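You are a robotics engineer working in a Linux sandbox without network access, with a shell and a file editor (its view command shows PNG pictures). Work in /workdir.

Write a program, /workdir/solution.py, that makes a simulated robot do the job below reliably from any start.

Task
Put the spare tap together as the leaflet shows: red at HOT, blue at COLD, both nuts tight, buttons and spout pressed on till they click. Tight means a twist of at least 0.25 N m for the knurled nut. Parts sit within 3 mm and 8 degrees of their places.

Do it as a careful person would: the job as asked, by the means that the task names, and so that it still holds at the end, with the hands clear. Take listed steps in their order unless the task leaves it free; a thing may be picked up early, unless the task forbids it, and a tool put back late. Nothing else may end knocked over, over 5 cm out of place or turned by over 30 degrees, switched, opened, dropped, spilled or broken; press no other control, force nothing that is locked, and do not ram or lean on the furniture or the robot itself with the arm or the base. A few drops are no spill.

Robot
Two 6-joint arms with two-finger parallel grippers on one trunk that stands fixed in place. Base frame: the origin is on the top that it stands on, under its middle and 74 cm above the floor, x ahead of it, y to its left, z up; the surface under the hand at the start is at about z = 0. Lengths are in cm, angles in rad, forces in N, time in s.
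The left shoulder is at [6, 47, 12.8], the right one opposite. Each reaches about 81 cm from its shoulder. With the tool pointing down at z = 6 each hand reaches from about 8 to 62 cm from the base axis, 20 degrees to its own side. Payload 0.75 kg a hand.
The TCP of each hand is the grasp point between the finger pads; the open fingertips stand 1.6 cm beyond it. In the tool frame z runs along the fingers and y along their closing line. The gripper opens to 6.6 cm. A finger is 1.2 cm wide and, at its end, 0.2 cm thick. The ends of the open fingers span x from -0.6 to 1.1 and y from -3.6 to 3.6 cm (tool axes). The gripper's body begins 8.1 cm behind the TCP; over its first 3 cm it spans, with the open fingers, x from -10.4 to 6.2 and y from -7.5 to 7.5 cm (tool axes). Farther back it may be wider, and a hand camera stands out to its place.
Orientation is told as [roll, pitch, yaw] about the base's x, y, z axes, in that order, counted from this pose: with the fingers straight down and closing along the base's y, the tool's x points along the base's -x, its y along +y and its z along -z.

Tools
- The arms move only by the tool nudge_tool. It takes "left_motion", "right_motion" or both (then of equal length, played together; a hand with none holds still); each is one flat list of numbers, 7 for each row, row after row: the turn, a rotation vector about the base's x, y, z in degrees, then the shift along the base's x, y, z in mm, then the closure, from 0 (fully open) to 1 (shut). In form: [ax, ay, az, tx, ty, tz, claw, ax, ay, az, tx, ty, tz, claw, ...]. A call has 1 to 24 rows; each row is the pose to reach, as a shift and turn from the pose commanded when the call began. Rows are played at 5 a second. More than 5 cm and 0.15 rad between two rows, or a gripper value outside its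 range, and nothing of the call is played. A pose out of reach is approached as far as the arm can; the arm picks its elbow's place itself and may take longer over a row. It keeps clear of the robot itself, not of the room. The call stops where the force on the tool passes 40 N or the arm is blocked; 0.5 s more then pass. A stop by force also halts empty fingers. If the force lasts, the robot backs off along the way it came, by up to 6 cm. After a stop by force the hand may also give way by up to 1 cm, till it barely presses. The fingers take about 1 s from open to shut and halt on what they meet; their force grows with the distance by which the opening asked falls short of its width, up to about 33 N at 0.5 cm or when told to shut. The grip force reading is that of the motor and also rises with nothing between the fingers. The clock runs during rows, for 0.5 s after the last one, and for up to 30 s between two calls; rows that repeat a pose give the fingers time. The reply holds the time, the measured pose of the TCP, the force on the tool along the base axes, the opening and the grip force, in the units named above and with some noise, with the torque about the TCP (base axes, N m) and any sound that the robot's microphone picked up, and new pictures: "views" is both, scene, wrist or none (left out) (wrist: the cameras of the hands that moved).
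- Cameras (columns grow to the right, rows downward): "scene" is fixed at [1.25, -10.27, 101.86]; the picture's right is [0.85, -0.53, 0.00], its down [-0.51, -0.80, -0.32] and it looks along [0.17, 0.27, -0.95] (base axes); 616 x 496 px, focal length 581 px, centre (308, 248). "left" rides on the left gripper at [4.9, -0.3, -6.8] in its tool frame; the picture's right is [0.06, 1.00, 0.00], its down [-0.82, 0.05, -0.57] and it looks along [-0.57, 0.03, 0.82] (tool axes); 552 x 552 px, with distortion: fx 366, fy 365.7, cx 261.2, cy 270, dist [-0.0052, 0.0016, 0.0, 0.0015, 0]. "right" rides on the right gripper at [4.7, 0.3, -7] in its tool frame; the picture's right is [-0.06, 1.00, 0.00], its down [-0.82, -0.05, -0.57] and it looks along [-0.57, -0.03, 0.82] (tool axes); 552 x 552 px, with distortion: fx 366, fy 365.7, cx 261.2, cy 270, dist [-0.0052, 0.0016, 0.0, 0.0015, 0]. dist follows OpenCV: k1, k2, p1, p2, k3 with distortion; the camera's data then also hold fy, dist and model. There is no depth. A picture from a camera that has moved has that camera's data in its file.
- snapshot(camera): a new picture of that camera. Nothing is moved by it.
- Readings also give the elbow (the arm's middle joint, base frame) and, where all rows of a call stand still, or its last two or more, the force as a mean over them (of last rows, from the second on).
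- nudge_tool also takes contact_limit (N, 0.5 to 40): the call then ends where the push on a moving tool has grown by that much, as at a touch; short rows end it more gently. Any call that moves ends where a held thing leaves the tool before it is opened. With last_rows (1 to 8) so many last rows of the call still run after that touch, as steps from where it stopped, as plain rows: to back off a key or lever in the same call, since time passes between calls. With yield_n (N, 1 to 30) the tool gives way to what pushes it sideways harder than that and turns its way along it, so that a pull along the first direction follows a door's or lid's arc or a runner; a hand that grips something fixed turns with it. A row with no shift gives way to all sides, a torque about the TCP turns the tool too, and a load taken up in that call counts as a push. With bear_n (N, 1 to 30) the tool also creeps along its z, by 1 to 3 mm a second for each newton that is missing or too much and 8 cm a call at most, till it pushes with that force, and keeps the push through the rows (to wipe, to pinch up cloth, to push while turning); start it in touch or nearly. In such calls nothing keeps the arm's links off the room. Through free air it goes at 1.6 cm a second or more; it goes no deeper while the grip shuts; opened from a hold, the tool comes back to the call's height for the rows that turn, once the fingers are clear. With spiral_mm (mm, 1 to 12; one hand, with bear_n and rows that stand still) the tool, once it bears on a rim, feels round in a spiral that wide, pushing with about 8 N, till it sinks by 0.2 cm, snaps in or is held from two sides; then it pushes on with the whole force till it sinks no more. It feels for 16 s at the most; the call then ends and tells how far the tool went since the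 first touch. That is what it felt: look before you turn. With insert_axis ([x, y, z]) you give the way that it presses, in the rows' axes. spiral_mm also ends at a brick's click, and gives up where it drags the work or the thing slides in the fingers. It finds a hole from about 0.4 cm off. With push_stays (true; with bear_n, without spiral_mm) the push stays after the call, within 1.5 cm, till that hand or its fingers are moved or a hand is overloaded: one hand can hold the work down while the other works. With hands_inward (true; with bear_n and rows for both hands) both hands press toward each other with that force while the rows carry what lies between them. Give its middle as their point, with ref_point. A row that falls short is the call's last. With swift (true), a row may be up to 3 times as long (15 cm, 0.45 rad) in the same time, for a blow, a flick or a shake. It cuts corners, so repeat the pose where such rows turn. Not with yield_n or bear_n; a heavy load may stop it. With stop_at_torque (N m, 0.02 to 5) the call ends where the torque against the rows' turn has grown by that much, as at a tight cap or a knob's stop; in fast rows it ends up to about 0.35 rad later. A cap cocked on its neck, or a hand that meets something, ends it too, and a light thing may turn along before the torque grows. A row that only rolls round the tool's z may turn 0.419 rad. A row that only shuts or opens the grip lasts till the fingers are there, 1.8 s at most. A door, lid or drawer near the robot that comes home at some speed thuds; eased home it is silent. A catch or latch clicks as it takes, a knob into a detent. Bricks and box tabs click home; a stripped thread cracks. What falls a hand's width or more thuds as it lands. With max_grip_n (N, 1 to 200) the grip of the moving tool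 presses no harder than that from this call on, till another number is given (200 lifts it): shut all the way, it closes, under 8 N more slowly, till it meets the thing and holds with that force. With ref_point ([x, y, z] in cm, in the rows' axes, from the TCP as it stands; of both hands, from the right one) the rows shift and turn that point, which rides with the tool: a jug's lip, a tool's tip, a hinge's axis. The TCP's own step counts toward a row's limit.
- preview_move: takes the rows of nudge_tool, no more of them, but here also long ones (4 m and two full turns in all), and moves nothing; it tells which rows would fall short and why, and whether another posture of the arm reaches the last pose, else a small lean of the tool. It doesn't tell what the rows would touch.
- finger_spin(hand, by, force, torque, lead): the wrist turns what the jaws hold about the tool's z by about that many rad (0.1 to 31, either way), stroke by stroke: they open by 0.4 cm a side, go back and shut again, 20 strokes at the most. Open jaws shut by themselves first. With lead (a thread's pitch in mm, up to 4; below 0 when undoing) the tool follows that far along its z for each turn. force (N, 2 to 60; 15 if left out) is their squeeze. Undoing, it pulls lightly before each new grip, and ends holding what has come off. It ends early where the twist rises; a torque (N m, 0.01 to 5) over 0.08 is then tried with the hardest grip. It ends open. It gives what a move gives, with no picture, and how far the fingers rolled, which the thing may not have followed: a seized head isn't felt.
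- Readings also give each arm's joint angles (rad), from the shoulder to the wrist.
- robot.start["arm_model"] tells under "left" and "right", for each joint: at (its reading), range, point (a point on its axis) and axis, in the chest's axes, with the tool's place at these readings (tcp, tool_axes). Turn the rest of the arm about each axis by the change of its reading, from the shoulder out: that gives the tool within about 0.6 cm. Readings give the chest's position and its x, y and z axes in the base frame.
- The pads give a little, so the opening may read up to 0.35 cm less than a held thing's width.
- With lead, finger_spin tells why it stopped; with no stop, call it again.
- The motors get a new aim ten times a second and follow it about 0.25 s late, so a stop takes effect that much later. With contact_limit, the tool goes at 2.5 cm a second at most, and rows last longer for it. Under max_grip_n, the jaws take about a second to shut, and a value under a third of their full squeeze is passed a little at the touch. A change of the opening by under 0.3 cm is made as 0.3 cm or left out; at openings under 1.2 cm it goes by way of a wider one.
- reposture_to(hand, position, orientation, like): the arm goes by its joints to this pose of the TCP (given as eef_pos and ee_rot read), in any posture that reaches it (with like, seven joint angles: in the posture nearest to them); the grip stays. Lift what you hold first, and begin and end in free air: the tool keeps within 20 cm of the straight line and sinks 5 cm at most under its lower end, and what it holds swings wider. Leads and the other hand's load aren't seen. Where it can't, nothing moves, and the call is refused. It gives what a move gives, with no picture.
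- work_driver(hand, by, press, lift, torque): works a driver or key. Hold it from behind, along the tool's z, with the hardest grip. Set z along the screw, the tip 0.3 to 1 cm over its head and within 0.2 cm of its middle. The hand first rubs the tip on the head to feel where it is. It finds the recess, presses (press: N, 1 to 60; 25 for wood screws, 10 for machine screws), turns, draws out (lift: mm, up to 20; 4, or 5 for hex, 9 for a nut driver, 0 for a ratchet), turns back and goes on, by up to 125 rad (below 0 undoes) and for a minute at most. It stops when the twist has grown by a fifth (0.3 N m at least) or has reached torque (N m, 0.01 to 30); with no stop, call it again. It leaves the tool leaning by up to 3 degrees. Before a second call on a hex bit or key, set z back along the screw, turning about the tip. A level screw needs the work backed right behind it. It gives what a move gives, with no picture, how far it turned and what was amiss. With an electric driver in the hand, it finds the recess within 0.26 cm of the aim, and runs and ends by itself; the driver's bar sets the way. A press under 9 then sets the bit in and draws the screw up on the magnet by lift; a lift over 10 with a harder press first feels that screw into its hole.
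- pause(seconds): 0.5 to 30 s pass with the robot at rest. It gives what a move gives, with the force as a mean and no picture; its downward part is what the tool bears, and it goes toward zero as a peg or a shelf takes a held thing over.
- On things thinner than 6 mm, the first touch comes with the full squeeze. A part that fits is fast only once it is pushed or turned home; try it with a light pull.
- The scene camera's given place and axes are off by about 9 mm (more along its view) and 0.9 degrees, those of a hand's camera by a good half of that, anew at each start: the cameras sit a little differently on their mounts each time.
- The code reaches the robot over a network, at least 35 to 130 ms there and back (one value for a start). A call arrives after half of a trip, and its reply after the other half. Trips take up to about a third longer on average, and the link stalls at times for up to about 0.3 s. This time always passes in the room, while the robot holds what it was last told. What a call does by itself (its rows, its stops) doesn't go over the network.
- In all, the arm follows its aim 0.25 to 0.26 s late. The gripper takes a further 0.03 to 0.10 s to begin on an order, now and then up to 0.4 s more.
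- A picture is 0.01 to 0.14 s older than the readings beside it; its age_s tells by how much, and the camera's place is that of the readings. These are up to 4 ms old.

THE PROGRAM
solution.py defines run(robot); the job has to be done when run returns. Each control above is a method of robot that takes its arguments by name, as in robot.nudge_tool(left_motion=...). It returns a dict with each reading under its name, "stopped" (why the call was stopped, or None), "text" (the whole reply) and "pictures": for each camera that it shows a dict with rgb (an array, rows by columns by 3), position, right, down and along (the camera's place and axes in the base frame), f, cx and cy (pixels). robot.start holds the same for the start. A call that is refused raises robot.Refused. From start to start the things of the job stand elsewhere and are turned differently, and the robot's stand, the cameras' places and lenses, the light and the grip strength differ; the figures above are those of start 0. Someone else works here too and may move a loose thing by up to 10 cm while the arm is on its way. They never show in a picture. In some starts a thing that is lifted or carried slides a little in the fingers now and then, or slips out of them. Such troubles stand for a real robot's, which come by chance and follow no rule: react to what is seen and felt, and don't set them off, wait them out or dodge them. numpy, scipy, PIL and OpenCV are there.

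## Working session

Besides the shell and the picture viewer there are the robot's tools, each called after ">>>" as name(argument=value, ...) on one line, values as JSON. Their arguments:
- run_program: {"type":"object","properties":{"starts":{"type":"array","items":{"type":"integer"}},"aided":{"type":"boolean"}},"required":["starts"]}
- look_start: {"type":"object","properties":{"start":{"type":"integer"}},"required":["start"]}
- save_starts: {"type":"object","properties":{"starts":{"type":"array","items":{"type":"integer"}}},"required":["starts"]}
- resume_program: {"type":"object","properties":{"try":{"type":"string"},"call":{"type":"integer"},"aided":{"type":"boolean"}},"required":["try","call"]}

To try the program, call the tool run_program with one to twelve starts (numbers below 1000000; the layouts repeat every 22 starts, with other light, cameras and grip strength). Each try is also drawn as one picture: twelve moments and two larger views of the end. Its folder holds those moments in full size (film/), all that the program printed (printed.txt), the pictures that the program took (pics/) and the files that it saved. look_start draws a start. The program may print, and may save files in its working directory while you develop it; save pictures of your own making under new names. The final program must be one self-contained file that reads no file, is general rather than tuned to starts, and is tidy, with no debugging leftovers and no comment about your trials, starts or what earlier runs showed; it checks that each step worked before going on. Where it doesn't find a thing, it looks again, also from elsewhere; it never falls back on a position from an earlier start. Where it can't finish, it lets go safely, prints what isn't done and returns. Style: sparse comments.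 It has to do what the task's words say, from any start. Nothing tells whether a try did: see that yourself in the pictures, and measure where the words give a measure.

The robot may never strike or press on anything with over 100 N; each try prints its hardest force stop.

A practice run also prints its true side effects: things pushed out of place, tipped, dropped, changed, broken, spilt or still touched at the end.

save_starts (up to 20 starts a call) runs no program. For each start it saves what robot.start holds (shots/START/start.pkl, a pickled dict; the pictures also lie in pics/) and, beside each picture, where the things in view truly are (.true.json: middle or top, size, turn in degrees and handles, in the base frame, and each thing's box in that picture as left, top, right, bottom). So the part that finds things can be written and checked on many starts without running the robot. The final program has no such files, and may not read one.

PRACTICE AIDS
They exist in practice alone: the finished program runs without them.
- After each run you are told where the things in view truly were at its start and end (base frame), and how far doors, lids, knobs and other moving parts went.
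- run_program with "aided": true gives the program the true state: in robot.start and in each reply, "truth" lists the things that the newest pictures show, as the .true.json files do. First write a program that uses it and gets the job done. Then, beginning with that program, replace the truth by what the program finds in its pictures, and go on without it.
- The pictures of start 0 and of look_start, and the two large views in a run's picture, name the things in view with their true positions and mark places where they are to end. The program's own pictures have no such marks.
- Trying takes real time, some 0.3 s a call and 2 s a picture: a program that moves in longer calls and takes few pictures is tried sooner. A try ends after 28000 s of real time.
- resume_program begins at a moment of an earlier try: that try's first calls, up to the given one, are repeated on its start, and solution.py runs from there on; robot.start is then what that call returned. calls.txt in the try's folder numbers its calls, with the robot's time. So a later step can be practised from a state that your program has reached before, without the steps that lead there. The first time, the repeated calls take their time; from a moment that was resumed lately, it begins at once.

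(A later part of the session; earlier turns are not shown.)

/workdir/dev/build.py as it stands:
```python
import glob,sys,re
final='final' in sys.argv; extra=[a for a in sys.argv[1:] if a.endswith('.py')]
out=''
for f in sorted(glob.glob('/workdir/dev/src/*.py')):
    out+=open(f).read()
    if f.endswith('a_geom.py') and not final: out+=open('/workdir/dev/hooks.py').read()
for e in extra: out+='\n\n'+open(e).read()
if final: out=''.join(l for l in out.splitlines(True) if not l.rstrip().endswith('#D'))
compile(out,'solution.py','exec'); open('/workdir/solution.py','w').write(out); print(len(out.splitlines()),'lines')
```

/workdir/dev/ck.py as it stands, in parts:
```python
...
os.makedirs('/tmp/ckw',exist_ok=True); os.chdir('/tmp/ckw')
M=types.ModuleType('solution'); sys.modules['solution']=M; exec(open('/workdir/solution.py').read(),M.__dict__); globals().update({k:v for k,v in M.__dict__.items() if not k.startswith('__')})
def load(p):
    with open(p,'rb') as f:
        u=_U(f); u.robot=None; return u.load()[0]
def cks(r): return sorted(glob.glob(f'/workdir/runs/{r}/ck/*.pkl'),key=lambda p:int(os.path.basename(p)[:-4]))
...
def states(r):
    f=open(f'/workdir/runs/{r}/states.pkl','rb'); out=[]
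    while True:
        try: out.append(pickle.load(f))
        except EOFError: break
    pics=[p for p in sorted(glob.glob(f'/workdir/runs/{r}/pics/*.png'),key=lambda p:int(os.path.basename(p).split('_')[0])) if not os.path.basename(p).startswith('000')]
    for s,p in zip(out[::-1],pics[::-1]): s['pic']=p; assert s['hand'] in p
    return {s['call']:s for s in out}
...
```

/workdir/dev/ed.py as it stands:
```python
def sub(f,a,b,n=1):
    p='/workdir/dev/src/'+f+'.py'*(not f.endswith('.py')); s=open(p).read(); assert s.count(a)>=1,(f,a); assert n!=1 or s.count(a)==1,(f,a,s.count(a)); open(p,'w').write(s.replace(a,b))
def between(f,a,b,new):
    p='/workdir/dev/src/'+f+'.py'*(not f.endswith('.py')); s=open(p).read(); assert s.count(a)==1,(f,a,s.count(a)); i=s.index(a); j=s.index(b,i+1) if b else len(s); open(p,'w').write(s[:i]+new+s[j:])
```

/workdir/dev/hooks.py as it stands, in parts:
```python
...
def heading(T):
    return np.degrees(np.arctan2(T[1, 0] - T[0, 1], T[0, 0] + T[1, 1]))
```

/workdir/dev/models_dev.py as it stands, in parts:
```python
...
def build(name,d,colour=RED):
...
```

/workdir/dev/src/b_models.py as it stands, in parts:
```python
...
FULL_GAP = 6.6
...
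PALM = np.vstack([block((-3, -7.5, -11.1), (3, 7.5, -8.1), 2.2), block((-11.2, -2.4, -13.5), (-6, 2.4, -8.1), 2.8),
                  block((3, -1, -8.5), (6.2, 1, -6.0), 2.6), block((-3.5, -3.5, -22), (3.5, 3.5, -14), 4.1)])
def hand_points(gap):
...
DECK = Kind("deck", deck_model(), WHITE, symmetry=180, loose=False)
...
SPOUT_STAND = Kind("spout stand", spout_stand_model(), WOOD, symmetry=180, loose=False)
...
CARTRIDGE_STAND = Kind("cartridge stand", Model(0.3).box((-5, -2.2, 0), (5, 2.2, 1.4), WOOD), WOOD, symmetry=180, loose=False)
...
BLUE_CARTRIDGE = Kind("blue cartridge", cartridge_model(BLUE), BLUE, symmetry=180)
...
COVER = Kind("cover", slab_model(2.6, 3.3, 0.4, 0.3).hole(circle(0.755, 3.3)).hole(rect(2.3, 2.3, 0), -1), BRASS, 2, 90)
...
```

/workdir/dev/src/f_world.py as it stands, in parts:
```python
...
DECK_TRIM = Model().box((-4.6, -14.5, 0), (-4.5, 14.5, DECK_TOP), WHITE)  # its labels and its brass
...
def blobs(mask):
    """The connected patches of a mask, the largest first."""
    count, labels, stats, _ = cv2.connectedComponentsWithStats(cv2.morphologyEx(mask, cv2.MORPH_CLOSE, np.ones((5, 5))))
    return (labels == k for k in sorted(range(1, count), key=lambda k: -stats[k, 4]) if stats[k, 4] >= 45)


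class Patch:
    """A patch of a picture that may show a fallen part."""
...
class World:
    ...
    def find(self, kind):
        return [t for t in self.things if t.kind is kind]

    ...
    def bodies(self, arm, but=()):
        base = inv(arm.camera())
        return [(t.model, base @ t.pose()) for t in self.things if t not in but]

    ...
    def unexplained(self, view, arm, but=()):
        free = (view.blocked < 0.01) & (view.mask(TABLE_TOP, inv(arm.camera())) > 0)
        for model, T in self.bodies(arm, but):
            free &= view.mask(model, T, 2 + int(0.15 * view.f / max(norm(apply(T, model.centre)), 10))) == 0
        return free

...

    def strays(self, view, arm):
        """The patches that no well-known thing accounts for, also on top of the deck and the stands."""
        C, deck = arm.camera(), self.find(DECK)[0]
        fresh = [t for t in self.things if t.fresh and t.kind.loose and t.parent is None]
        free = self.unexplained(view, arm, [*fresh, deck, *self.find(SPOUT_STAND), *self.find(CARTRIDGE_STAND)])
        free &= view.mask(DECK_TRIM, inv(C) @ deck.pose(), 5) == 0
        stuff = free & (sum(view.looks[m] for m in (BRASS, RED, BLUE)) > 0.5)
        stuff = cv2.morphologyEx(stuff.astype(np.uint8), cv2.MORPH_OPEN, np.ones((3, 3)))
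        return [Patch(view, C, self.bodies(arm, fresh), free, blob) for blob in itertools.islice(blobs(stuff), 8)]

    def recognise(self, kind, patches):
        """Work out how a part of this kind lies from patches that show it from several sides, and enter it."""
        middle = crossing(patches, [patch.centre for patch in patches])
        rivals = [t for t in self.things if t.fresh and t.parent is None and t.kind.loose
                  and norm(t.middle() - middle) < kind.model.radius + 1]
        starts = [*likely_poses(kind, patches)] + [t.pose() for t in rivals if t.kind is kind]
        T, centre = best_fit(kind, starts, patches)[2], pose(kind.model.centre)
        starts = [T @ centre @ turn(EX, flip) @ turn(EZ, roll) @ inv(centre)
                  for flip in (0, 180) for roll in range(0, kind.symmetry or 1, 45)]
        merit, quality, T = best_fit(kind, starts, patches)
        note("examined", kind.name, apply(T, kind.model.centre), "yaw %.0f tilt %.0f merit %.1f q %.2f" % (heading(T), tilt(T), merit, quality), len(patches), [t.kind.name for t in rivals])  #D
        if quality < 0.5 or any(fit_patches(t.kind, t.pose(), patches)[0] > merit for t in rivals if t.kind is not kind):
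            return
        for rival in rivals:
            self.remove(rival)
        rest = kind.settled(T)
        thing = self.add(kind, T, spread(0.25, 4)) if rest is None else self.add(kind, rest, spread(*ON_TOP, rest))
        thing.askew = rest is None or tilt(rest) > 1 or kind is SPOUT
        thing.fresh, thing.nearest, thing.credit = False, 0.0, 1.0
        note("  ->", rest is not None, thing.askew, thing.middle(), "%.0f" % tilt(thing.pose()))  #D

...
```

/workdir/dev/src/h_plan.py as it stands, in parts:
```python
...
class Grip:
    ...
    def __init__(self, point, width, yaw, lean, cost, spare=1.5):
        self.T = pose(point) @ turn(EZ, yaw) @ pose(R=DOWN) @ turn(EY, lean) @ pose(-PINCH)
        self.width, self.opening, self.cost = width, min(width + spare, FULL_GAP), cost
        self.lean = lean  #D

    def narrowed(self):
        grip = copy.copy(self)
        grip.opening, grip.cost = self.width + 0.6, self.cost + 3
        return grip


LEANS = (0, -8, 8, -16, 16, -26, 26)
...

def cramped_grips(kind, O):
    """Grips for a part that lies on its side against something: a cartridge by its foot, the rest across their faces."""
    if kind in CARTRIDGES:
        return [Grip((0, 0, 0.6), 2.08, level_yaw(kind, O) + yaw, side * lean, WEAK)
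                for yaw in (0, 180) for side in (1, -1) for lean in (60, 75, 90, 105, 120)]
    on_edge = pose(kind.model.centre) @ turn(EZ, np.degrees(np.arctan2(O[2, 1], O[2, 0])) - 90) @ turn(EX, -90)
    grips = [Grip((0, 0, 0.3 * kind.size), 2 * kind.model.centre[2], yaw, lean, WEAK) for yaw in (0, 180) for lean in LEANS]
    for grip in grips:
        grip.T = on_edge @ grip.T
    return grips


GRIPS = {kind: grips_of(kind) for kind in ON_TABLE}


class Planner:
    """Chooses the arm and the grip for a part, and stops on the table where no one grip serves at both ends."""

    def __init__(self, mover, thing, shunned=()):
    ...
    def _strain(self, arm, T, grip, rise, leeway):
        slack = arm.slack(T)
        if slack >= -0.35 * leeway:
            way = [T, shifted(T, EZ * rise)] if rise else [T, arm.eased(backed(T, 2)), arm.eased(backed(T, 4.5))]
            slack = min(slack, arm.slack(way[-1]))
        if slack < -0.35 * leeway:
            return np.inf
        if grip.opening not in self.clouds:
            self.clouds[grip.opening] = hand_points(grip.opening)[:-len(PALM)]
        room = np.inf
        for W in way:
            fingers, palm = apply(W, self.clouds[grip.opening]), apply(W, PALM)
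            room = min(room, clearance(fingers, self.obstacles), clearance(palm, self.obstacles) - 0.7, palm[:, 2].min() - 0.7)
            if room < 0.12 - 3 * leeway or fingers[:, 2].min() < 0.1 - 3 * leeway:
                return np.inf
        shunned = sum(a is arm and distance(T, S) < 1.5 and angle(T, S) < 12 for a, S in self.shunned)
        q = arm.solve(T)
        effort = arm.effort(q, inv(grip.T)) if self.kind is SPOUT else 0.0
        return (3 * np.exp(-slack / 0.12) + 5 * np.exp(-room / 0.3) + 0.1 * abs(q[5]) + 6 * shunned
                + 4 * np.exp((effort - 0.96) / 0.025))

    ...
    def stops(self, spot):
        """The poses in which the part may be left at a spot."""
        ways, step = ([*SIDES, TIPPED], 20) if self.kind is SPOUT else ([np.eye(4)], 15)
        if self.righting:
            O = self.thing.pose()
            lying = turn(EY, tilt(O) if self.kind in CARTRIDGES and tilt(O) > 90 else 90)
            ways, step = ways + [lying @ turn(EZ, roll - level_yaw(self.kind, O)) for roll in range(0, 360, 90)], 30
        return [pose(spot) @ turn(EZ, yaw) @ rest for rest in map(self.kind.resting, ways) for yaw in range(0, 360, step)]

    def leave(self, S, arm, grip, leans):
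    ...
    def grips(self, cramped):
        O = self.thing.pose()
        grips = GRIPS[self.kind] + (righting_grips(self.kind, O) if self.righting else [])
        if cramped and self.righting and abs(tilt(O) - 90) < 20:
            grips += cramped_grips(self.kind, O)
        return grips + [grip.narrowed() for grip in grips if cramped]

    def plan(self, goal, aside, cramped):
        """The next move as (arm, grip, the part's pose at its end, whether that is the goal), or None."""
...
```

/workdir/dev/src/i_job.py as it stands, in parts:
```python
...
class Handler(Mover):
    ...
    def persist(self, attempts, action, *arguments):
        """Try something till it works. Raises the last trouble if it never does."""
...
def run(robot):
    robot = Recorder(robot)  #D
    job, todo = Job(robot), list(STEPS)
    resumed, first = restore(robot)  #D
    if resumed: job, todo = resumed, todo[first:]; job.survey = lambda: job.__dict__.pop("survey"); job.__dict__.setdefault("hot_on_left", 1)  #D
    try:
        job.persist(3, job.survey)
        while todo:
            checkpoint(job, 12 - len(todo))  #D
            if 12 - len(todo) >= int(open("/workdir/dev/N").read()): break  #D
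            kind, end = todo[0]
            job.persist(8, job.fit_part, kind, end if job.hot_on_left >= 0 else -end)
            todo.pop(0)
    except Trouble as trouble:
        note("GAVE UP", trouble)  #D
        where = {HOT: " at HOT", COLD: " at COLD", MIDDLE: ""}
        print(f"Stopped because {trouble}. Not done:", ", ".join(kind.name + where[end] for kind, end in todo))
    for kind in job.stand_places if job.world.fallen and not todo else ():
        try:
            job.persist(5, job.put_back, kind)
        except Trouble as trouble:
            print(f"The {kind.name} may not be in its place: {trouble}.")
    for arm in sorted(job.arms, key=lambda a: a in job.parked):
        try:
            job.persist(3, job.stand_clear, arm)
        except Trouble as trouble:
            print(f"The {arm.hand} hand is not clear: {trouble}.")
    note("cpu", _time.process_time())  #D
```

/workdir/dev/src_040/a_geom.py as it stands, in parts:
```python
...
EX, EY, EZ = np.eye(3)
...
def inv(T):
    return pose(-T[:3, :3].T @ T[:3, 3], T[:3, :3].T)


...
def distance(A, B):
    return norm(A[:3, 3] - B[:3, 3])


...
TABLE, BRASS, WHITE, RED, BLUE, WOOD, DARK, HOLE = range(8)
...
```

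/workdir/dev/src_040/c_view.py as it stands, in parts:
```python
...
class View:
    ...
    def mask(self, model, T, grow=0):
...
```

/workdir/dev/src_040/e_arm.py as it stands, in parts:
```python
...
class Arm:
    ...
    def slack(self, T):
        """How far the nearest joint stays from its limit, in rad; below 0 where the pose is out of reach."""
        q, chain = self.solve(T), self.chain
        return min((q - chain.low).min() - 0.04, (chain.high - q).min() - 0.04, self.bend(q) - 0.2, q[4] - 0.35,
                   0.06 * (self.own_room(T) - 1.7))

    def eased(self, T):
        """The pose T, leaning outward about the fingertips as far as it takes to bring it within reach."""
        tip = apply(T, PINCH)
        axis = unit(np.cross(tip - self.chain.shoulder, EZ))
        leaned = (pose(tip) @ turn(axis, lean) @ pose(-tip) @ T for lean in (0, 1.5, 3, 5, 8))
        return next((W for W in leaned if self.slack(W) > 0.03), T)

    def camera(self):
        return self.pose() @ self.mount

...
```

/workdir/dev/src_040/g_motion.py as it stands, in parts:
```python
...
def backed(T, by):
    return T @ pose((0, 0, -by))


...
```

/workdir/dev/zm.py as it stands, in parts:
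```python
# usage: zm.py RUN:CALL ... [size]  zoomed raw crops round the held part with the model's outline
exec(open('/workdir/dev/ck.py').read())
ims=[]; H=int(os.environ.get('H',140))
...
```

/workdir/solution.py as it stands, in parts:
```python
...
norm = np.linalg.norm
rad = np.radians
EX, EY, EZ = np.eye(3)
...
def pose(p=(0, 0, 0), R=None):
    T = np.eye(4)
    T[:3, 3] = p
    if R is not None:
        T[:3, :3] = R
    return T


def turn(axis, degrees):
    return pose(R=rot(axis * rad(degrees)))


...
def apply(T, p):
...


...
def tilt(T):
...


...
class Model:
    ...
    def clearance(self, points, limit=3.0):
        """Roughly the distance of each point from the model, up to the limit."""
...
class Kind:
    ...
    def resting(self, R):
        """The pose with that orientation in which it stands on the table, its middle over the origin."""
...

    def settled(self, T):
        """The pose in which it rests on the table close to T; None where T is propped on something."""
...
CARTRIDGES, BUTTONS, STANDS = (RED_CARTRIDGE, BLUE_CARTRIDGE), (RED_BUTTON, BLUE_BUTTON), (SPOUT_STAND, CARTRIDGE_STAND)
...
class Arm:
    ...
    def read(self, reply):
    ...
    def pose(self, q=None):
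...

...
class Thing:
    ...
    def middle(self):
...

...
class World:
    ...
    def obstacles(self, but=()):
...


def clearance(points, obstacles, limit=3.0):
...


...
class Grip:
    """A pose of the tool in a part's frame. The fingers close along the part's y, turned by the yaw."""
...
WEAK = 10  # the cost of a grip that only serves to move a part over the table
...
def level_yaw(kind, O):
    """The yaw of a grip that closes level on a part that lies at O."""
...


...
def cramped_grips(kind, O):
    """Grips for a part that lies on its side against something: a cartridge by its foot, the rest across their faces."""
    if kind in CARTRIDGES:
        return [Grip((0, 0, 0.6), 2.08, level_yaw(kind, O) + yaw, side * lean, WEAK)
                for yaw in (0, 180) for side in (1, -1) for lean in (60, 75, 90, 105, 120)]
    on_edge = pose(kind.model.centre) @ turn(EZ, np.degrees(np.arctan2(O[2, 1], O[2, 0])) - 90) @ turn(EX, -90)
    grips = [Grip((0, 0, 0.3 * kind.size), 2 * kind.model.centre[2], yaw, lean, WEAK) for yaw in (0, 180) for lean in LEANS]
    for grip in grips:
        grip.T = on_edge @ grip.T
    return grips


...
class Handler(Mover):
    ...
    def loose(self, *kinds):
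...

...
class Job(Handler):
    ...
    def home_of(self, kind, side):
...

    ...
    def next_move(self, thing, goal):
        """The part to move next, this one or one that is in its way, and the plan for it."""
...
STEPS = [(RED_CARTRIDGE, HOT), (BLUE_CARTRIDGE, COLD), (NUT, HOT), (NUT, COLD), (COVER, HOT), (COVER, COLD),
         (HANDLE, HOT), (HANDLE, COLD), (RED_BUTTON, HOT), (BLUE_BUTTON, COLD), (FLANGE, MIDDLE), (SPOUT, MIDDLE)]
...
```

```bash
cd /workdir; python - <<'E'
s=open('dev/build.py').read()
s=s.replace("open('/workdir/solution.py','w')","open('/tmp/devsol.py' if 'off' in sys.argv else '/workdir/solution.py','w')")
open('dev/build.py','w').write(s)
s=open('dev/ck.py').read().replace("open('/workdir/solution.py')","open('/tmp/devsol.py')")
open('dev/ck.py','w').write(s)
exec(open('/workdir/dev/ed.py').read())
sub('h_plan','''    if kind in CARTRIDGES:
        return [Grip((0, 0, 0.6), 2.08, level_yaw(kind, O) + yaw, side * lean, WEAK)
''','''    if kind in CARTRIDGES:
        level = level_yaw(kind, O)
        lugs = np.abs([np.sin(rad(level)), np.cos(rad(level))]) @ (2.88, 0.48)
        return [Grip((0, 0, 0.6 + 0.4 * (lugs > 2.08)), max(lugs, 2.08), level + yaw, side * lean, WEAK, 1.2)
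''')
E
python dev/build.py off
cat > dev/mc.py <<'E'
exec(open('/workdir/dev/ck.py').read())
import time
part=int(sys.argv[1]); count=int(sys.argv[2]); only=[int(a) for a in sys.argv[3:]]
runs=sorted(os.path.basename(r) for r in glob.glob('/workdir/runs/046_start*'))
def case(seed):
    rng=np.random.default_rng(seed)
    r=runs[rng.integers(len(runs))]; step=int(rng.integers(11)); job=load(cks(r)[step]); kind,side=STEPS[step]
    goal=job.home_of(kind,side)
    if not job.loose(kind): return None
    th=min(job.loose(kind),key=lambda t: norm(t.middle()-goal[:3,3]))
    obst=job.world.obstacles([th]); start=th.middle()
    for _ in range(300):
        p=start+(goal[:3,3]-start)*rng.uniform()**1.5+rng.normal(0,4,3); p[2]=0
        if kind in CARTRIDGES: R=turn(EY,100)@turn(EZ,rng.choice([90,90,20,160]))
        else: R=turn(EY,rng.choice([0,0,90,180,180]))
        rest=kind.resting(R)
        if kind in CARTRIDGES: rest=kind.settled(rest) if kind.settled(rest) is not None else rest
        O=pose(p)@turn(EZ,rng.uniform(0,360))@rest
        if clearance(apply(O,kind.model.skin),obst)>0.05 and 2<p[0]: break
    th.local=O; th.askew=tilt(O)>1
    return job,th,goal,r,step
if __name__=='__main__':
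  for seed in only or range(part,count,2):
    c=case(seed)
    if not c: continue
    job,th,goal,r,step=c
    job.look_at=lambda *a,**k: None
    t0=time.time()
    try: p,pl=job.next_move(th,goal); res='ok %s %s lean %d w %.1f'%('self' if p is th else p.kind.name,pl[0].hand,pl[1].lean,pl[1].width)
    except Trouble as e: res='FAIL'
    print(seed,r[-6:],th.kind.name,th.middle(),'tilt %d'%tilt(th.pose()),'deck',job.deck.pose()[:2,3],res,'%.0fs'%(time.time()-t0),flush=True)
E
export OMP_NUM_THREADS=1 OPENBLAS_NUM_THREADS=1; (timeout 500 python dev/mc.py 0 160 > /tmp/mc0.txt 2>&1 & timeout 500 python dev/mc.py 1 160 > /tmp/mc1.txt 2>&1; wait); cat /tmp/mc?.txt | wc -l; grep -h -v " ok " /tmp/mc?.txt | cut -c1-200
```

```text
2491 lines
160
28 770038 blue button [37.05 -9.49  0.59] tilt 179 deck [39.83 -5.31] FAIL 1s
46 770034 blue button [14.84 34.03  0.59] tilt 179 deck [40.41 10.33] FAIL 1s
50 770041 red button [40.47 11.64  0.58] tilt 0 deck [40.25  5.01] FAIL 1s
62 770033 handle [31.2  -1.12  1.05] tilt 179 deck [35.17 -5.09] FAIL 0s
64 770034 flange [39.52 12.8   0.65] tilt 179 deck [40.41 10.34] FAIL 0s
66 770103 flange [36.59 -1.29  0.65] tilt 0 deck [40.22  5.49] FAIL 0s
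74 770030 blue button [33.89 -3.02  0.99] tilt 89 deck [ 34.86 -10.43] FAIL 1s
82 770040 flange [33.68 -8.48  0.65] tilt 179 deck [34.77 -4.99] FAIL 0s
98 770032 flange [34.37 -6.43  0.65] tilt 0 deck [30.24 -4.93] FAIL 1s
100 770041 blue button [43.38  4.71  0.99] tilt 89 deck [40.24  5.  ] FAIL 1s
108 770026 blue button [36.17 -1.04  0.59] tilt 179 deck [34.81  0.2 ] FAIL 1s
118 770032 flange [34.45 -7.15  0.65] tilt 0 deck [30.24 -4.93] FAIL 1s
130 770040 cover [42.71 -1.49  1.65] tilt 179 deck [34.8 -5. ] FAIL 67s
138 770038 handle [37.08  3.33  1.05] tilt 0 deck [39.84 -5.3 ] FAIL 0s
158 770033 flange [ 31.61 -10.5    0.65] tilt 0 deck [35.2  -5.12] FAIL 1s
7 770103 handle [36.64 13.16  1.05] tilt 0 deck [40.24  5.49] FAIL 0s
13 770081 blue button [42.01  3.49  0.59] tilt 179 deck [40.09  5.69] FAIL 1s
41 770038 flange [36.74 -9.45  0.65] tilt 0 deck [39.84 -5.32] FAIL 0s
51 770032 flange [ 37.87 -16.37   0.65] tilt 179 deck [30.24 -4.93] FAIL 0s
53 770041 red cartridge [46.57 12.16  0.79] tilt 99 deck [40.18  5.  ] FAIL 0s
55 770103 blue button [37.3   8.05  0.58] tilt 0 deck [40.23  5.5 ] FAIL 1s
63 770033 handle [28.64  4.7   1.05] tilt 179 deck [35.17 -5.09] FAIL 0s
75 770038 nut [45.79  4.07  0.81] tilt 179 deck [39.86 -5.32] FAIL 1s
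77 770026 red button [34.1  10.33  0.58] tilt 0 deck [34.8  0.2] FAIL 1s
89 770081 handle [34.81 15.85  1.05] tilt 179 deck [40.12  5.61] FAIL 0s
93 770103 flange [40.23  1.11  0.65] tilt 179 deck [40.22  5.49] FAIL 0s
119 770033 flange [34.47 -8.32  0.65] tilt 0 deck [35.2  -5.12] FAIL 0s
133 770034 flange [40.94  5.35  0.65] tilt 0 deck [40.41 10.34] FAIL 0s
137 770033 blue button [3.37 5.71 0.58] tilt 0 deck [35.17 -5.09] FAIL 1s
141 770032 red button [30.11  2.96  0.59] tilt 179 deck [30.24 -4.94] FAIL 2s
155 770028 nut [24.04  1.5   0.81] tilt 179 deck [30.3   9.68] FAIL 1s
```

```bash
cd /workdir; python - <<'E'
exec(open('/workdir/dev/ed.py').read())
sub('h_plan','''            ways, step = ways + [lying @ turn(EZ, roll - level_yaw(self.kind, O)) for roll in range(0, 360, 90)], 30
''','''            ways, step = ways + [lying @ turn(EZ, roll - level_yaw(self.kind, O)) for roll in range(0, 360, 90)], 30
            ways += [turn(EY, 180)] * int(tilt(O) > 135 and self.kind not in CARTRIDGES)
''')
E
python dev/build.py off
export OMP_NUM_THREADS=1 OPENBLAS_NUM_THREADS=1; (timeout 500 python dev/mc.py 0 0 46 130 51 53 > /tmp/mc0.txt 2>&1 & timeout 500 python dev/mc.py 1 0 75 137 155 63 > /tmp/mc1.txt 2>&1; wait); cat /tmp/mc?.txt; grep " plan " /tmp/ckw/log.txt | cut -c1-200
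cat > dev/t40.py <<'E'
exec(open('/workdir/dev/ck.py').read())
import time
for r,kind in (('047_start770125',COVER),('047_start770051',BLUE_CARTRIDGE),('047_start770061',COVER)):
    job=load(cks(r)[-1]); S=states(r); s=S[max(S)]
    for t in list(job.world.things):
        o=[s['camera']@T for n,T,_,p in s['things'] if n==t.kind.name and t.parent is None and p=='NoneType']
        if o and t.kind.loose: t.local=min(o,key=lambda O:distance(O,t.local))
    cand=[s['camera']@T for n,T,_,p in s['things'] if n==kind.name and p=='NoneType']
    O=max(cand,key=tilt)
    th=job.loose(kind)[0]; th.local=O; th.askew=True; print(th.middle(),tilt(th.pose()), [(t.kind.name,t.middle().round(0)) for t in job.world.things if norm(t.middle()-th.middle())<16])
    for cr in (False,True):
        t0=time.time(); pl=Planner(job,th).plan(job.home_of(kind,-1),False,cr)
        print(pl and (pl[0].hand,pl[1].lean,pl[1].width,pl[1].opening,round(tilt(pl[2]))),round(time.time()-t0))
E
python dev/t40.py
```

```text
2492 lines
46 770034 blue button [14.84 34.03  0.59] tilt 179 deck [40.41 10.33] FAIL 1s
130 770040 cover [42.71 -1.49  1.65] tilt 179 deck [34.8 -5. ] ok self right lean 180 w 5.2 8s
51 770032 flange [ 37.87 -16.37   0.65] tilt 179 deck [30.24 -4.93] FAIL 0s
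53 770041 red cartridge [46.57 12.16  0.79] tilt 99 deck [40.18  5.  ] FAIL 0s
75 770038 nut [45.79  4.07  0.81] tilt 179 deck [39.86 -5.32] FAIL 1s
137 770033 blue button [3.37 5.71 0.58] tilt 0 deck [35.17 -5.09] FAIL 1s
155 770028 nut [24.04  1.5   0.81] tilt 179 deck [30.3   9.68] FAIL 1s
63 770033 handle [28.64  4.7   1.05] tilt 179 deck [35.17 -5.09] FAIL 0s
 0 plan nut [45.79  4.07  0.81] 0 132 cost inf ('left', 0, array([39.96,  4.68,  5.39]), 0, True, False)
 0 plan nut [45.79  4.07  0.81] 0 264 cost inf ('left', 0, array([39.96,  4.68,  5.39]), 0, True, False)
 0 plan blue but 0 plan cover [42.71 -1.49  1.65] 4 44 cost 52.3 ('right', 180, array([ 18. , -12. ,   3.3]), 180, False, False)
 0 plan flange [ 37.87 -16.37   0.65] 0 56 cost inf ('left', 0, array([30.24, -4.93,  3.98]), 0, True, False)
 0 plan flange [ 37.87 -16.37   0.65] 0 112 cost inf ('left', 0, array([30.24, -4.93,  3.98]), 0, True, False)
 0 plan red cartridge [46.57 12.16  0.79] 0 28 cost inf ('left', 0, array([40.28, 15.  ,  4.49]), 0, True, False)
 0 plan red cartridge [46.57 12.16  0.79] 0 56 cost inf ('left', 0, array([40.28, 15.  ,  4.49]), 0, True, False)
[51.45 11.25  1.65] 179.97123751000018 [('deck', array([40.,  5.,  4.])), ('nut', array([40., 15.,  6.])), ('cover', array([51., 11.,  2.])), ('cover', array([51., 11.,  2.])), ('red cartridge', array([40., 15.,  8.]))]
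('left', 180, 5.2, 6.4, 180) 8
('left', 180, 5.2, 6.4, 180) 16
[37.91  5.65  0.82] 98.45383701338942 [('deck', array([31.,  0.,  4.])), ('red cartridge', array([31., 10.,  8.])), ('blue cartridge', array([38.,  6.,  1.]))]
None 0
None 0
[19.14 41.51  2.6 ] 90.00430493521999 [('cover', array([19., 42.,  3.])), ('blue button', array([20., 30.,  1.]))]
None 0
None 0
```

```bash
cd /workdir; awk '($1=="~"?$2:$1)>=87 && ($1=="~"?$2:$1)<=125' runs/047_start770057/log.txt | grep -v "saw \|route" | cut -c1-170 | head -70; grep -c examined runs/047_start770057/log.txt; grep  examined runs/047_start770057/log.txt | head
```

```text
 87 TROUBLE chaos 
 87 remove blue cartridge [28.52  4.65 11.9 ]
~ 91 left LOOK [27.48  6.79 22.14]
~ 91   no fit nut vis 0.22 bare 0.00 q 0.82 n 8 d 32
~ 93 left LOOK [23.59 -0.83 28.67]
~ 96 left LOOK [24.73 17.7  28.75]
~ 96     try nut merit 0.2 q 0.32 vis 0.26 bare 0.00 tilt 0
~ 98 left LOOK [17.36 35.26 26.74]
~ 98     try handle merit 35.2 q 0.96 vis 1.00 bare 0.00 tilt 0
~ 98     try handle merit 38.8 q 0.96 vis 1.00 bare 0.00 tilt 0
~ 98     try blue cartridge merit 2.1 q 0.60 vis 0.97 bare 0.01 tilt 0
 98 new blue cartridge [28.87  0.68  3.12] yaw 84 tilt 0 q 0.60 trust 0.41
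~ 100 left LOOK [30.75  3.74 13.73]
 100   no fit blue cartridge vis 0.90 bare 0.98 q 0.00 n 0 d 18
 100 remove blue cartridge [28.87  0.68  3.12]
~ 100   no fit nut vis 0.35 bare 0.00 q 0.91 n 13 d 29
~ 102 left LOOK [25.23  0.71 13.46]
~ 102   no fit cover vis 0.39 bare 0.00 q 0.92 n 19 d 32
~ 102   no fit leaflet vis 0.38 bare 0.00 q 0.35 n 20 d 43
~ 106 right LOOK [30.57 -2.77 13.81]
~ 108 right LOOK [  4.21 -23.95  27.79]
~ 108   no fit nut vis 0.13 bare 0.00 q 0.88 n 7 d 46
~ 111 right LOOK [ 47.53 -27.48  31.06]
~ 113 right LOOK [14.42 -9.82 31.09]
~ 113   no fit red cartridge vis 0.20 bare 0.00 q 0.72 n 5 d 47
~ 117 left LOOK [48.73 40.46 25.31]
~ 117     try handle merit 35.2 q 0.88 vis 1.00 bare 0.00 tilt 0
~ 117     try spout merit 24.6 q 0.80 vis 0.07 bare 0.00 tilt 90
~ 117     try handle merit 38.6 q 0.87 vis 1.00 bare 0.00 tilt 0
~ 119 left LOOK [35.57 24.36 26.81]
~ 119     try nut merit 0.2 q 0.28 vis 0.30 bare 0.00 tilt 0
~ 121 left LOOK [24.39  3.69 22.06]
~ 121   no fit nut vis 0.13 bare 0.00 q 0.80 n 10 d 30
~ 121   no fit cover vis 0.22 bare 0.00 q 0.89 n 11 d 35
~ 121   no fit flange vis 0.17 bare 0.00 q 0.91 n 11 d 38
~ 123 left LOOK [ 5.69 24.86 30.82]
~ 123   no fit cover vis 0.33 bare 0.00 q 0.84 n 11 d 47
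0
```

```bash
cd /workdir; python - <<'E'
import cv2,numpy as np
ims=[cv2.imread('runs/047_start770057/an/%04d.jpg'%k) for k in (91,93,102,121)]
cv2.imwrite('/tmp/m.png',np.vstack([np.hstack(ims[:2]),np.hstack(ims[2:])]))
E
```

```text
(no output)
```

View /tmp/m.png

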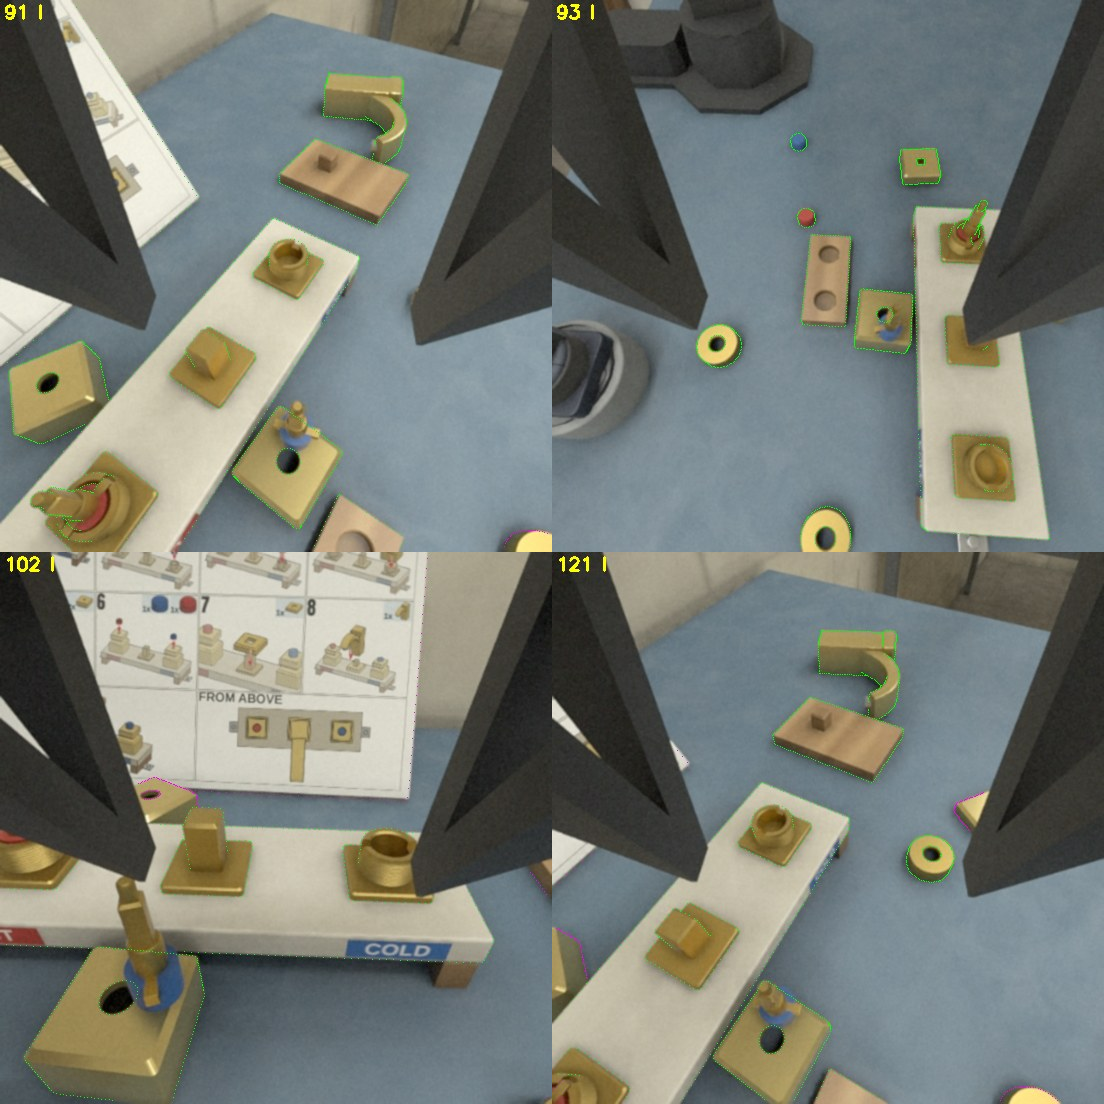

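```bash
cd /workdir; python - <<'E'
exec(open('/workdir/dev/ed.py').read())
between('f_world','    def strays(self','    def recognise(','''    def strays(self, view, arm):
        """The patches that no well-known thing accounts for, also on top of things of another colour."""
        C, deck = arm.camera(), self.find(DECK)[0]
        fresh = [t for t in self.things if t.fresh and t.kind.loose and t.parent is None]
        bases = [*fresh, deck, *self.find(SPOUT_STAND), *self.find(CARTRIDGE_STAND)]
        brass, coloured = [t for t in self.things if t.kind.colour == BRASS], view.looks[RED] + view.looks[BLUE]
        free = self.unexplained(view, arm, bases) | self.unexplained(view, arm, bases + brass) & (coloured > 0.5)
        free &= view.mask(DECK_TRIM, inv(C) @ deck.pose(), 5) == 0
        stuff = free & (view.looks[BRASS] + coloured > 0.5)
        stuff = cv2.morphologyEx(stuff.astype(np.uint8), cv2.MORPH_OPEN, np.ones((3, 3)))
        return [Patch(view, C, self.bodies(arm, fresh), free, blob) for blob in itertools.islice(blobs(stuff), 8)]

''')
E
python dev/build.py off
cat > dev/t41.py <<'E'
sys_argv=__import__('sys').argv; sys_argv[1:]=['0','0']
src=open('/workdir/dev/mc.py').read().split("if __name__")[0]; exec(src)
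def why(job,th,grips):
    P=Planner(job,th); out=[]
    for arm in job.arms:
        for g in grips:
            T=th.pose()@g.T
            if T[2,2]>-0.2: continue
            sl=min(arm.slack(T),arm.slack(arm.eased(backed(T,4.5))))
            f=apply(T,hand_points(g.opening)[:-len(PALM)]); p=apply(T,PALM)
            out.append((min(sl*5,clearance(f,P.obstacles)-.12,clearance(p,P.obstacles)-.82,f[:,2].min()-.1,p[:,2].min()-.82),arm.hand,g.lean,round(g.opening,1),'slack %.2f fing %.2f palm %.2f low %.2f'%(sl,clearance(f,P.obstacles),clearance(p,P.obstacles),f[:,2].min()),T[:3,2]))
    for o in sorted(out,key=lambda o:-o[0])[:4]: print('   ',*o[1:])
for seed in (51,53,75,155,63):
    job,th,goal,r,step=case(seed); print(seed,th.kind.name,th.middle(),th.pose()[:3,2],job.deck.pose()[:2,3],heading(job.deck.pose()))
    why(job,th,Planner(job,th).grips(True))
r,kind='047_start770051',BLUE_CARTRIDGE
job=load(cks(r)[-1]); S=states(r); s=S[max(S)]
th=job.loose(kind)[0]; th.local=max([s['camera']@T for n,T,_,p in s['things'] if n==kind.name and p=='NoneType'],key=tilt); th.askew=True
print(th.middle(),th.pose()[:3,2]); why(job,th,Planner(job,th).grips(True))
E
python dev/t41.py
```

```text
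2494 lines
51 flange [ 37.87 -16.37   0.65] [-0.  0. -1.] [30.24 -4.93] 0.14121903912535233
    right 144 6.0 slack 0.08 fing 1.47 palm 1.09 low 0.21 [-0.55 -0.2  -0.81]
    right 144 6.6 slack 0.08 fing 1.45 palm 1.09 low 0.21 [-0.55 -0.2  -0.81]
    right -180 6.6 slack 0.70 fing 0.56 palm 0.53 low 0.45 [ 0.  0. -1.]
    right -180 6.0 slack 0.70 fing 0.59 palm 0.53 low 0.45 [ 0.  0. -1.]
53 red cartridge [46.57 12.16  0.79] [ 0.42 -0.89 -0.17] [40.18  5.  ] -0.5764588797350687
    left -90 1.9 slack 0.09 fing 0.03 palm 0.65 low 0.14 [-0.35  0.01 -0.94]
    left 90 1.9 slack 0.13 fing -0.08 palm 0.95 low 0.13 [-0.35  0.01 -0.94]
    left -90 2.5 slack 0.09 fing -0.09 palm 0.65 low 0.04 [-0.35  0.01 -0.94]
    left 90 2.5 slack 0.13 fing -0.17 palm 0.95 low 0.04 [-0.35  0.01 -0.94]
75 nut [45.79  4.07  0.81] [-0.  0. -1.] [39.86 -5.32] -0.571728236587723
    left 180 5.1 slack 0.09 fing -0.30 palm 0.21 low 0.47 [-0.  0. -1.]
    left 180 4.5 slack 0.09 fing -0.25 palm 0.21 low 0.47 [-0.  0. -1.]
    left -180 5.1 slack 0.09 fing -0.30 palm 0.21 low 0.47 [ 0.  0. -1.]
    left -180 4.5 slack 0.09 fing -0.25 palm 0.21 low 0.47 [ 0.  0. -1.]
155 nut [24.04  1.5   0.81] [-0. -0. -1.] [30.3   9.68] -0.7565278319534718
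    left -144 4.5 slack 0.51 fing 0.89 palm 1.62 low 0.25 [ 0.57 -0.14 -0.81]
    right -144 4.5 slack 0.43 fing 0.89 palm 1.62 low 0.25 [ 0.57 -0.14 -0.81]
    left -144 5.1 slack 0.51 fing 0.86 palm 1.62 low 0.25 [ 0.57 -0.14 -0.81]
    right -144 5.1 slack 0.43 fing 0.86 palm 1.62 low 0.25 [ 0.57 -0.14 -0.81]
63 handle [28.64  4.7   1.05] [ 0. -0. -1.] [35.17 -5.09] -0.1537167076643696
    left 136 5.0 slack 0.33 fing -0.13 palm 0.56 low 0.19 [ 0.51  0.47 -0.72]
    right 136 5.0 slack 0.07 fing -0.13 palm 0.56 low 0.19 [ 0.51  0.47 -0.72]
    left 128 5.0 slack 0.07 fing -0.15 palm 2.52 low 0.17 [ 0.53 -0.58 -0.62]
    left -144 5.0 slack 0.40 fing -0.17 palm 1.71 low 0.23 [ 0.43  0.4  -0.81]
[37.91  5.65  0.82] [ 0.34  0.93 -0.15]
    left 70 2.5 slack 0.59 fing 0.14 palm 0.80 low 0.34 [-0.16 -0.45 -0.88]
    left 70 1.9 slack 0.59 fing 0.43 palm 0.80 low 0.34 [-0.16 -0.45 -0.88]
    left -90 2.5 slack 0.53 fing -0.04 palm 0.60 low 0.48 [-0.05 -0.14 -0.99]
    left -90 1.9 slack 0.53 fing 0.25 palm 0.60 low 0.48 [-0.05 -0.14 -0.99]
```

```bash
cd /workdir; python - <<'E'
exec(open('/workdir/dev/ed.py').read())
sub('h_plan','''        self.width, self.opening, self.cost = width, min(width + spare, FULL_GAP), cost
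''','''        self.width, self.opening, self.cost = width, min(width + spare, FULL_GAP), cost
        self.margin = 0.7  # the room kept round the palm
''')
sub('h_plan','grip.opening, grip.cost = self.width + 0.6, self.cost + 3','grip.opening, grip.cost, grip.margin = self.width + 0.6, self.cost + 3, 0.3')
sub('h_plan','''            room = min(room, clearance(fingers, self.obstacles), clearance(palm, self.obstacles) - 0.7, palm[:, 2].min() - 0.7)
''','''            behind = min(clearance(palm, self.obstacles), palm[:, 2].min()) - grip.margin
            room = min(room, clearance(fingers, self.obstacles), behind)
''')
between('h_plan','def cramped_grips(','GRIPS = {','''def cramped_grips(kind, O):
    """More grips for a fallen part that lies close by something: leaning away, by a cartridge's foot, across the faces."""
    if kind in CARTRIDGES:
        level = level_yaw(kind, O)
        lugs = np.abs([np.sin(rad(level)), np.cos(rad(level))]) @ (2.88, 0.48)
        return [Grip((0, 0, 0.6 + 0.4 * (lugs > 2.08)), max(lugs, 2.08), level + yaw, side * lean, WEAK, 1.2)
                for yaw in (0, 180) for side in (1, -1) for lean in (60, 75, 90, 105, 120)]
    if tilt(O) > 135:
        return [Grip((0, 0, 2 * kind.model.centre[2] - 0.7), GRIPS[kind][0].width, yaw, 180 + lean, WEAK)
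                for yaw in range(0, 360, 90 if kind.symmetry else 30) for lean in (-24, -12, 12, 24)]
    on_edge = pose(kind.model.centre) @ turn(EZ, np.degrees(np.arctan2(O[2, 1], O[2, 0])) - 90) @ turn(EX, -90)
    grips = [Grip((0, 0, 0.3 * kind.size), 2 * kind.model.centre[2], yaw, lean, WEAK) for yaw in (0, 180) for lean in LEANS]
    for grip in grips:
        grip.T = on_edge @ grip.T
    return grips


''')
sub('h_plan','if cramped and self.righting and abs(tilt(O) - 90) < 20:','if cramped and self.righting and (abs(tilt(O) - 90) < 20 or tilt(O) > 160):')
E
grep -n "righting_grips\|level_yaw" dev/src/*.py | head -20; python dev/build.py off
export OMP_NUM_THREADS=1 OPENBLAS_NUM_THREADS=1; python dev/mc.py 0 0 51 155 75 53 63 46 ; cat /tmp/ckw/log.txt | cut -c1-200;  python dev/t40.py
```

```text
dev/src/h_plan.py:59:def level_yaw(kind, O):
dev/src/h_plan.py:64:def righting_grips(kind, O):
dev/src/h_plan.py:71:    return [Grip((0, 0, max(height, 0.8) if lean < 100 else min(height, top - 0.8)), width, level_yaw(kind, O) + yaw,
dev/src/h_plan.py:79:        level = level_yaw(kind, O)
dev/src/h_plan.py:162:            ways, step = ways + [lying @ turn(EZ, roll - level_yaw(self.kind, O)) for roll in range(0, 360, 90)], 30
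dev/src/h_plan.py:177:        grips = GRIPS[self.kind] + (righting_grips(self.kind, O) if self.righting else [])
2499 lines
51 770032 flange [ 37.87 -16.37   0.65] tilt 179 deck [30.24 -4.93] ok self right lean 144 w 5.4 21s
155 770028 nut [24.04  1.5   0.81] tilt 179 deck [30.3   9.68] ok self right lean 204 w 3.9 29s
75 770038 nut [45.79  4.07  0.81] tilt 179 deck [39.86 -5.32] FAIL 1s
53 770041 red cartridge [46.57 12.16  0.79] tilt 99 deck [40.18  5.  ] FAIL 0s
63 770033 handle [28.64  4.7   1.05] tilt 179 deck [35.17 -5.09] FAIL 0s
46 770034 blue button [14.84 34.03  0.59] tilt 179 deck [40.41 10.33] ok self left lean -144 w 2.0 24s
 0 plan flange [ 37.87 -16.37   0.65] 0 56 cost inf ('left', 0, array([30.24, -4.93,  3.98]), 0, True, False)
 0 plan flange [ 37.87 -16.37   0.65] 7 112 cost 35.9 ('right', 144, array([  7.88, -12.64,   2.84]), 101, False, False)
 0 plan nut [24.04  1.5   0.81] 0 168 cost inf ('left', 0, array([30.17, -0.31,  5.38]), 0, True, False)
 0 plan nut [24.04  1.5   0.81] 20 336 cost 42.1 ('right', 204, array([12.  , -0.11,  2.2 ]), 101, False, False)
 0 plan nut [45.79  4.07  0.81] 0 132 cost inf ('left', 0, array([39.96,  4.68,  5.39]), 0, True, False)
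 0 plan nut [45.79  4.07  0.81] 0 264 cost inf ('left', 0, array([39.96,  4.68,  5.39]), 0, True, False)
 0 plan red cartridge [46.57 12.16  0.79] 0 28 cost inf ('left', 0, array([40.28, 15.  ,  4.49]), 0, True, False)
 0 plan red cartridge [46.57 12.16  0.79] 0 56 cost inf ('left', 0, array([40.28, 15.  ,  4.49]), 0, True, False)
 0 plan handle [28.64  4.7   1.05] 0 44 cost inf ('left', 0, array([35.19,  4.91,  7.72]), 0, True, False)
 0 plan handle [28.64  4.7   1.05] 0 88 cost inf ('left', 0, array([35.19,  4.91,  7.72]), 0, True, False)
 0 plan blue button [14.84 34.03  0.59] 0 144 cost inf ('left', 0, array([40.43,  0.34,  9.99]), 0, True, False)
 0 plan blue button [14.84 34.03  0.59] 7 288 cost 50.2 ('left', -144, array([12.  ,  0.58,  0.99]), 90, False, False)
[51.45 11.25  1.65] 179.97123751000018 [('deck', array([40.,  5.,  4.])), ('nut', array([40., 15.,  6.])), ('cover', array([51., 11.,  2.])), ('cover', array([51., 11.,  2.])), ('red cartridge', array([40., 15.,  8.]))]
('left', 180, 5.2, 6.4, 180) 7
('left', 204, 5.2, 6.6, 101) 17
[37.91  5.65  0.82] 98.45383701338942 [('deck', array([31.,  0.,  4.])), ('red cartridge', array([31., 10.,  8.])), ('blue cartridge', array([38.,  6.,  1.]))]
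None 0
('left', -70, 1.3, 1.9, 19) 25
[19.14 41.51  2.6 ] 90.00430493521999 [('cover', array([19., 42.,  3.])), ('blue button', array([20., 30.,  1.]))]
None 0
None 0
```

```bash
cd /workdir; python - <<'E'
exec(open('/workdir/dev/ed.py').read())
sub('i_job','job.persist(8, job.fit_part','job.persist(11, job.fit_part')
E
python dev/build.py dev/x_chaos.py
```

```text
2523 lines
```

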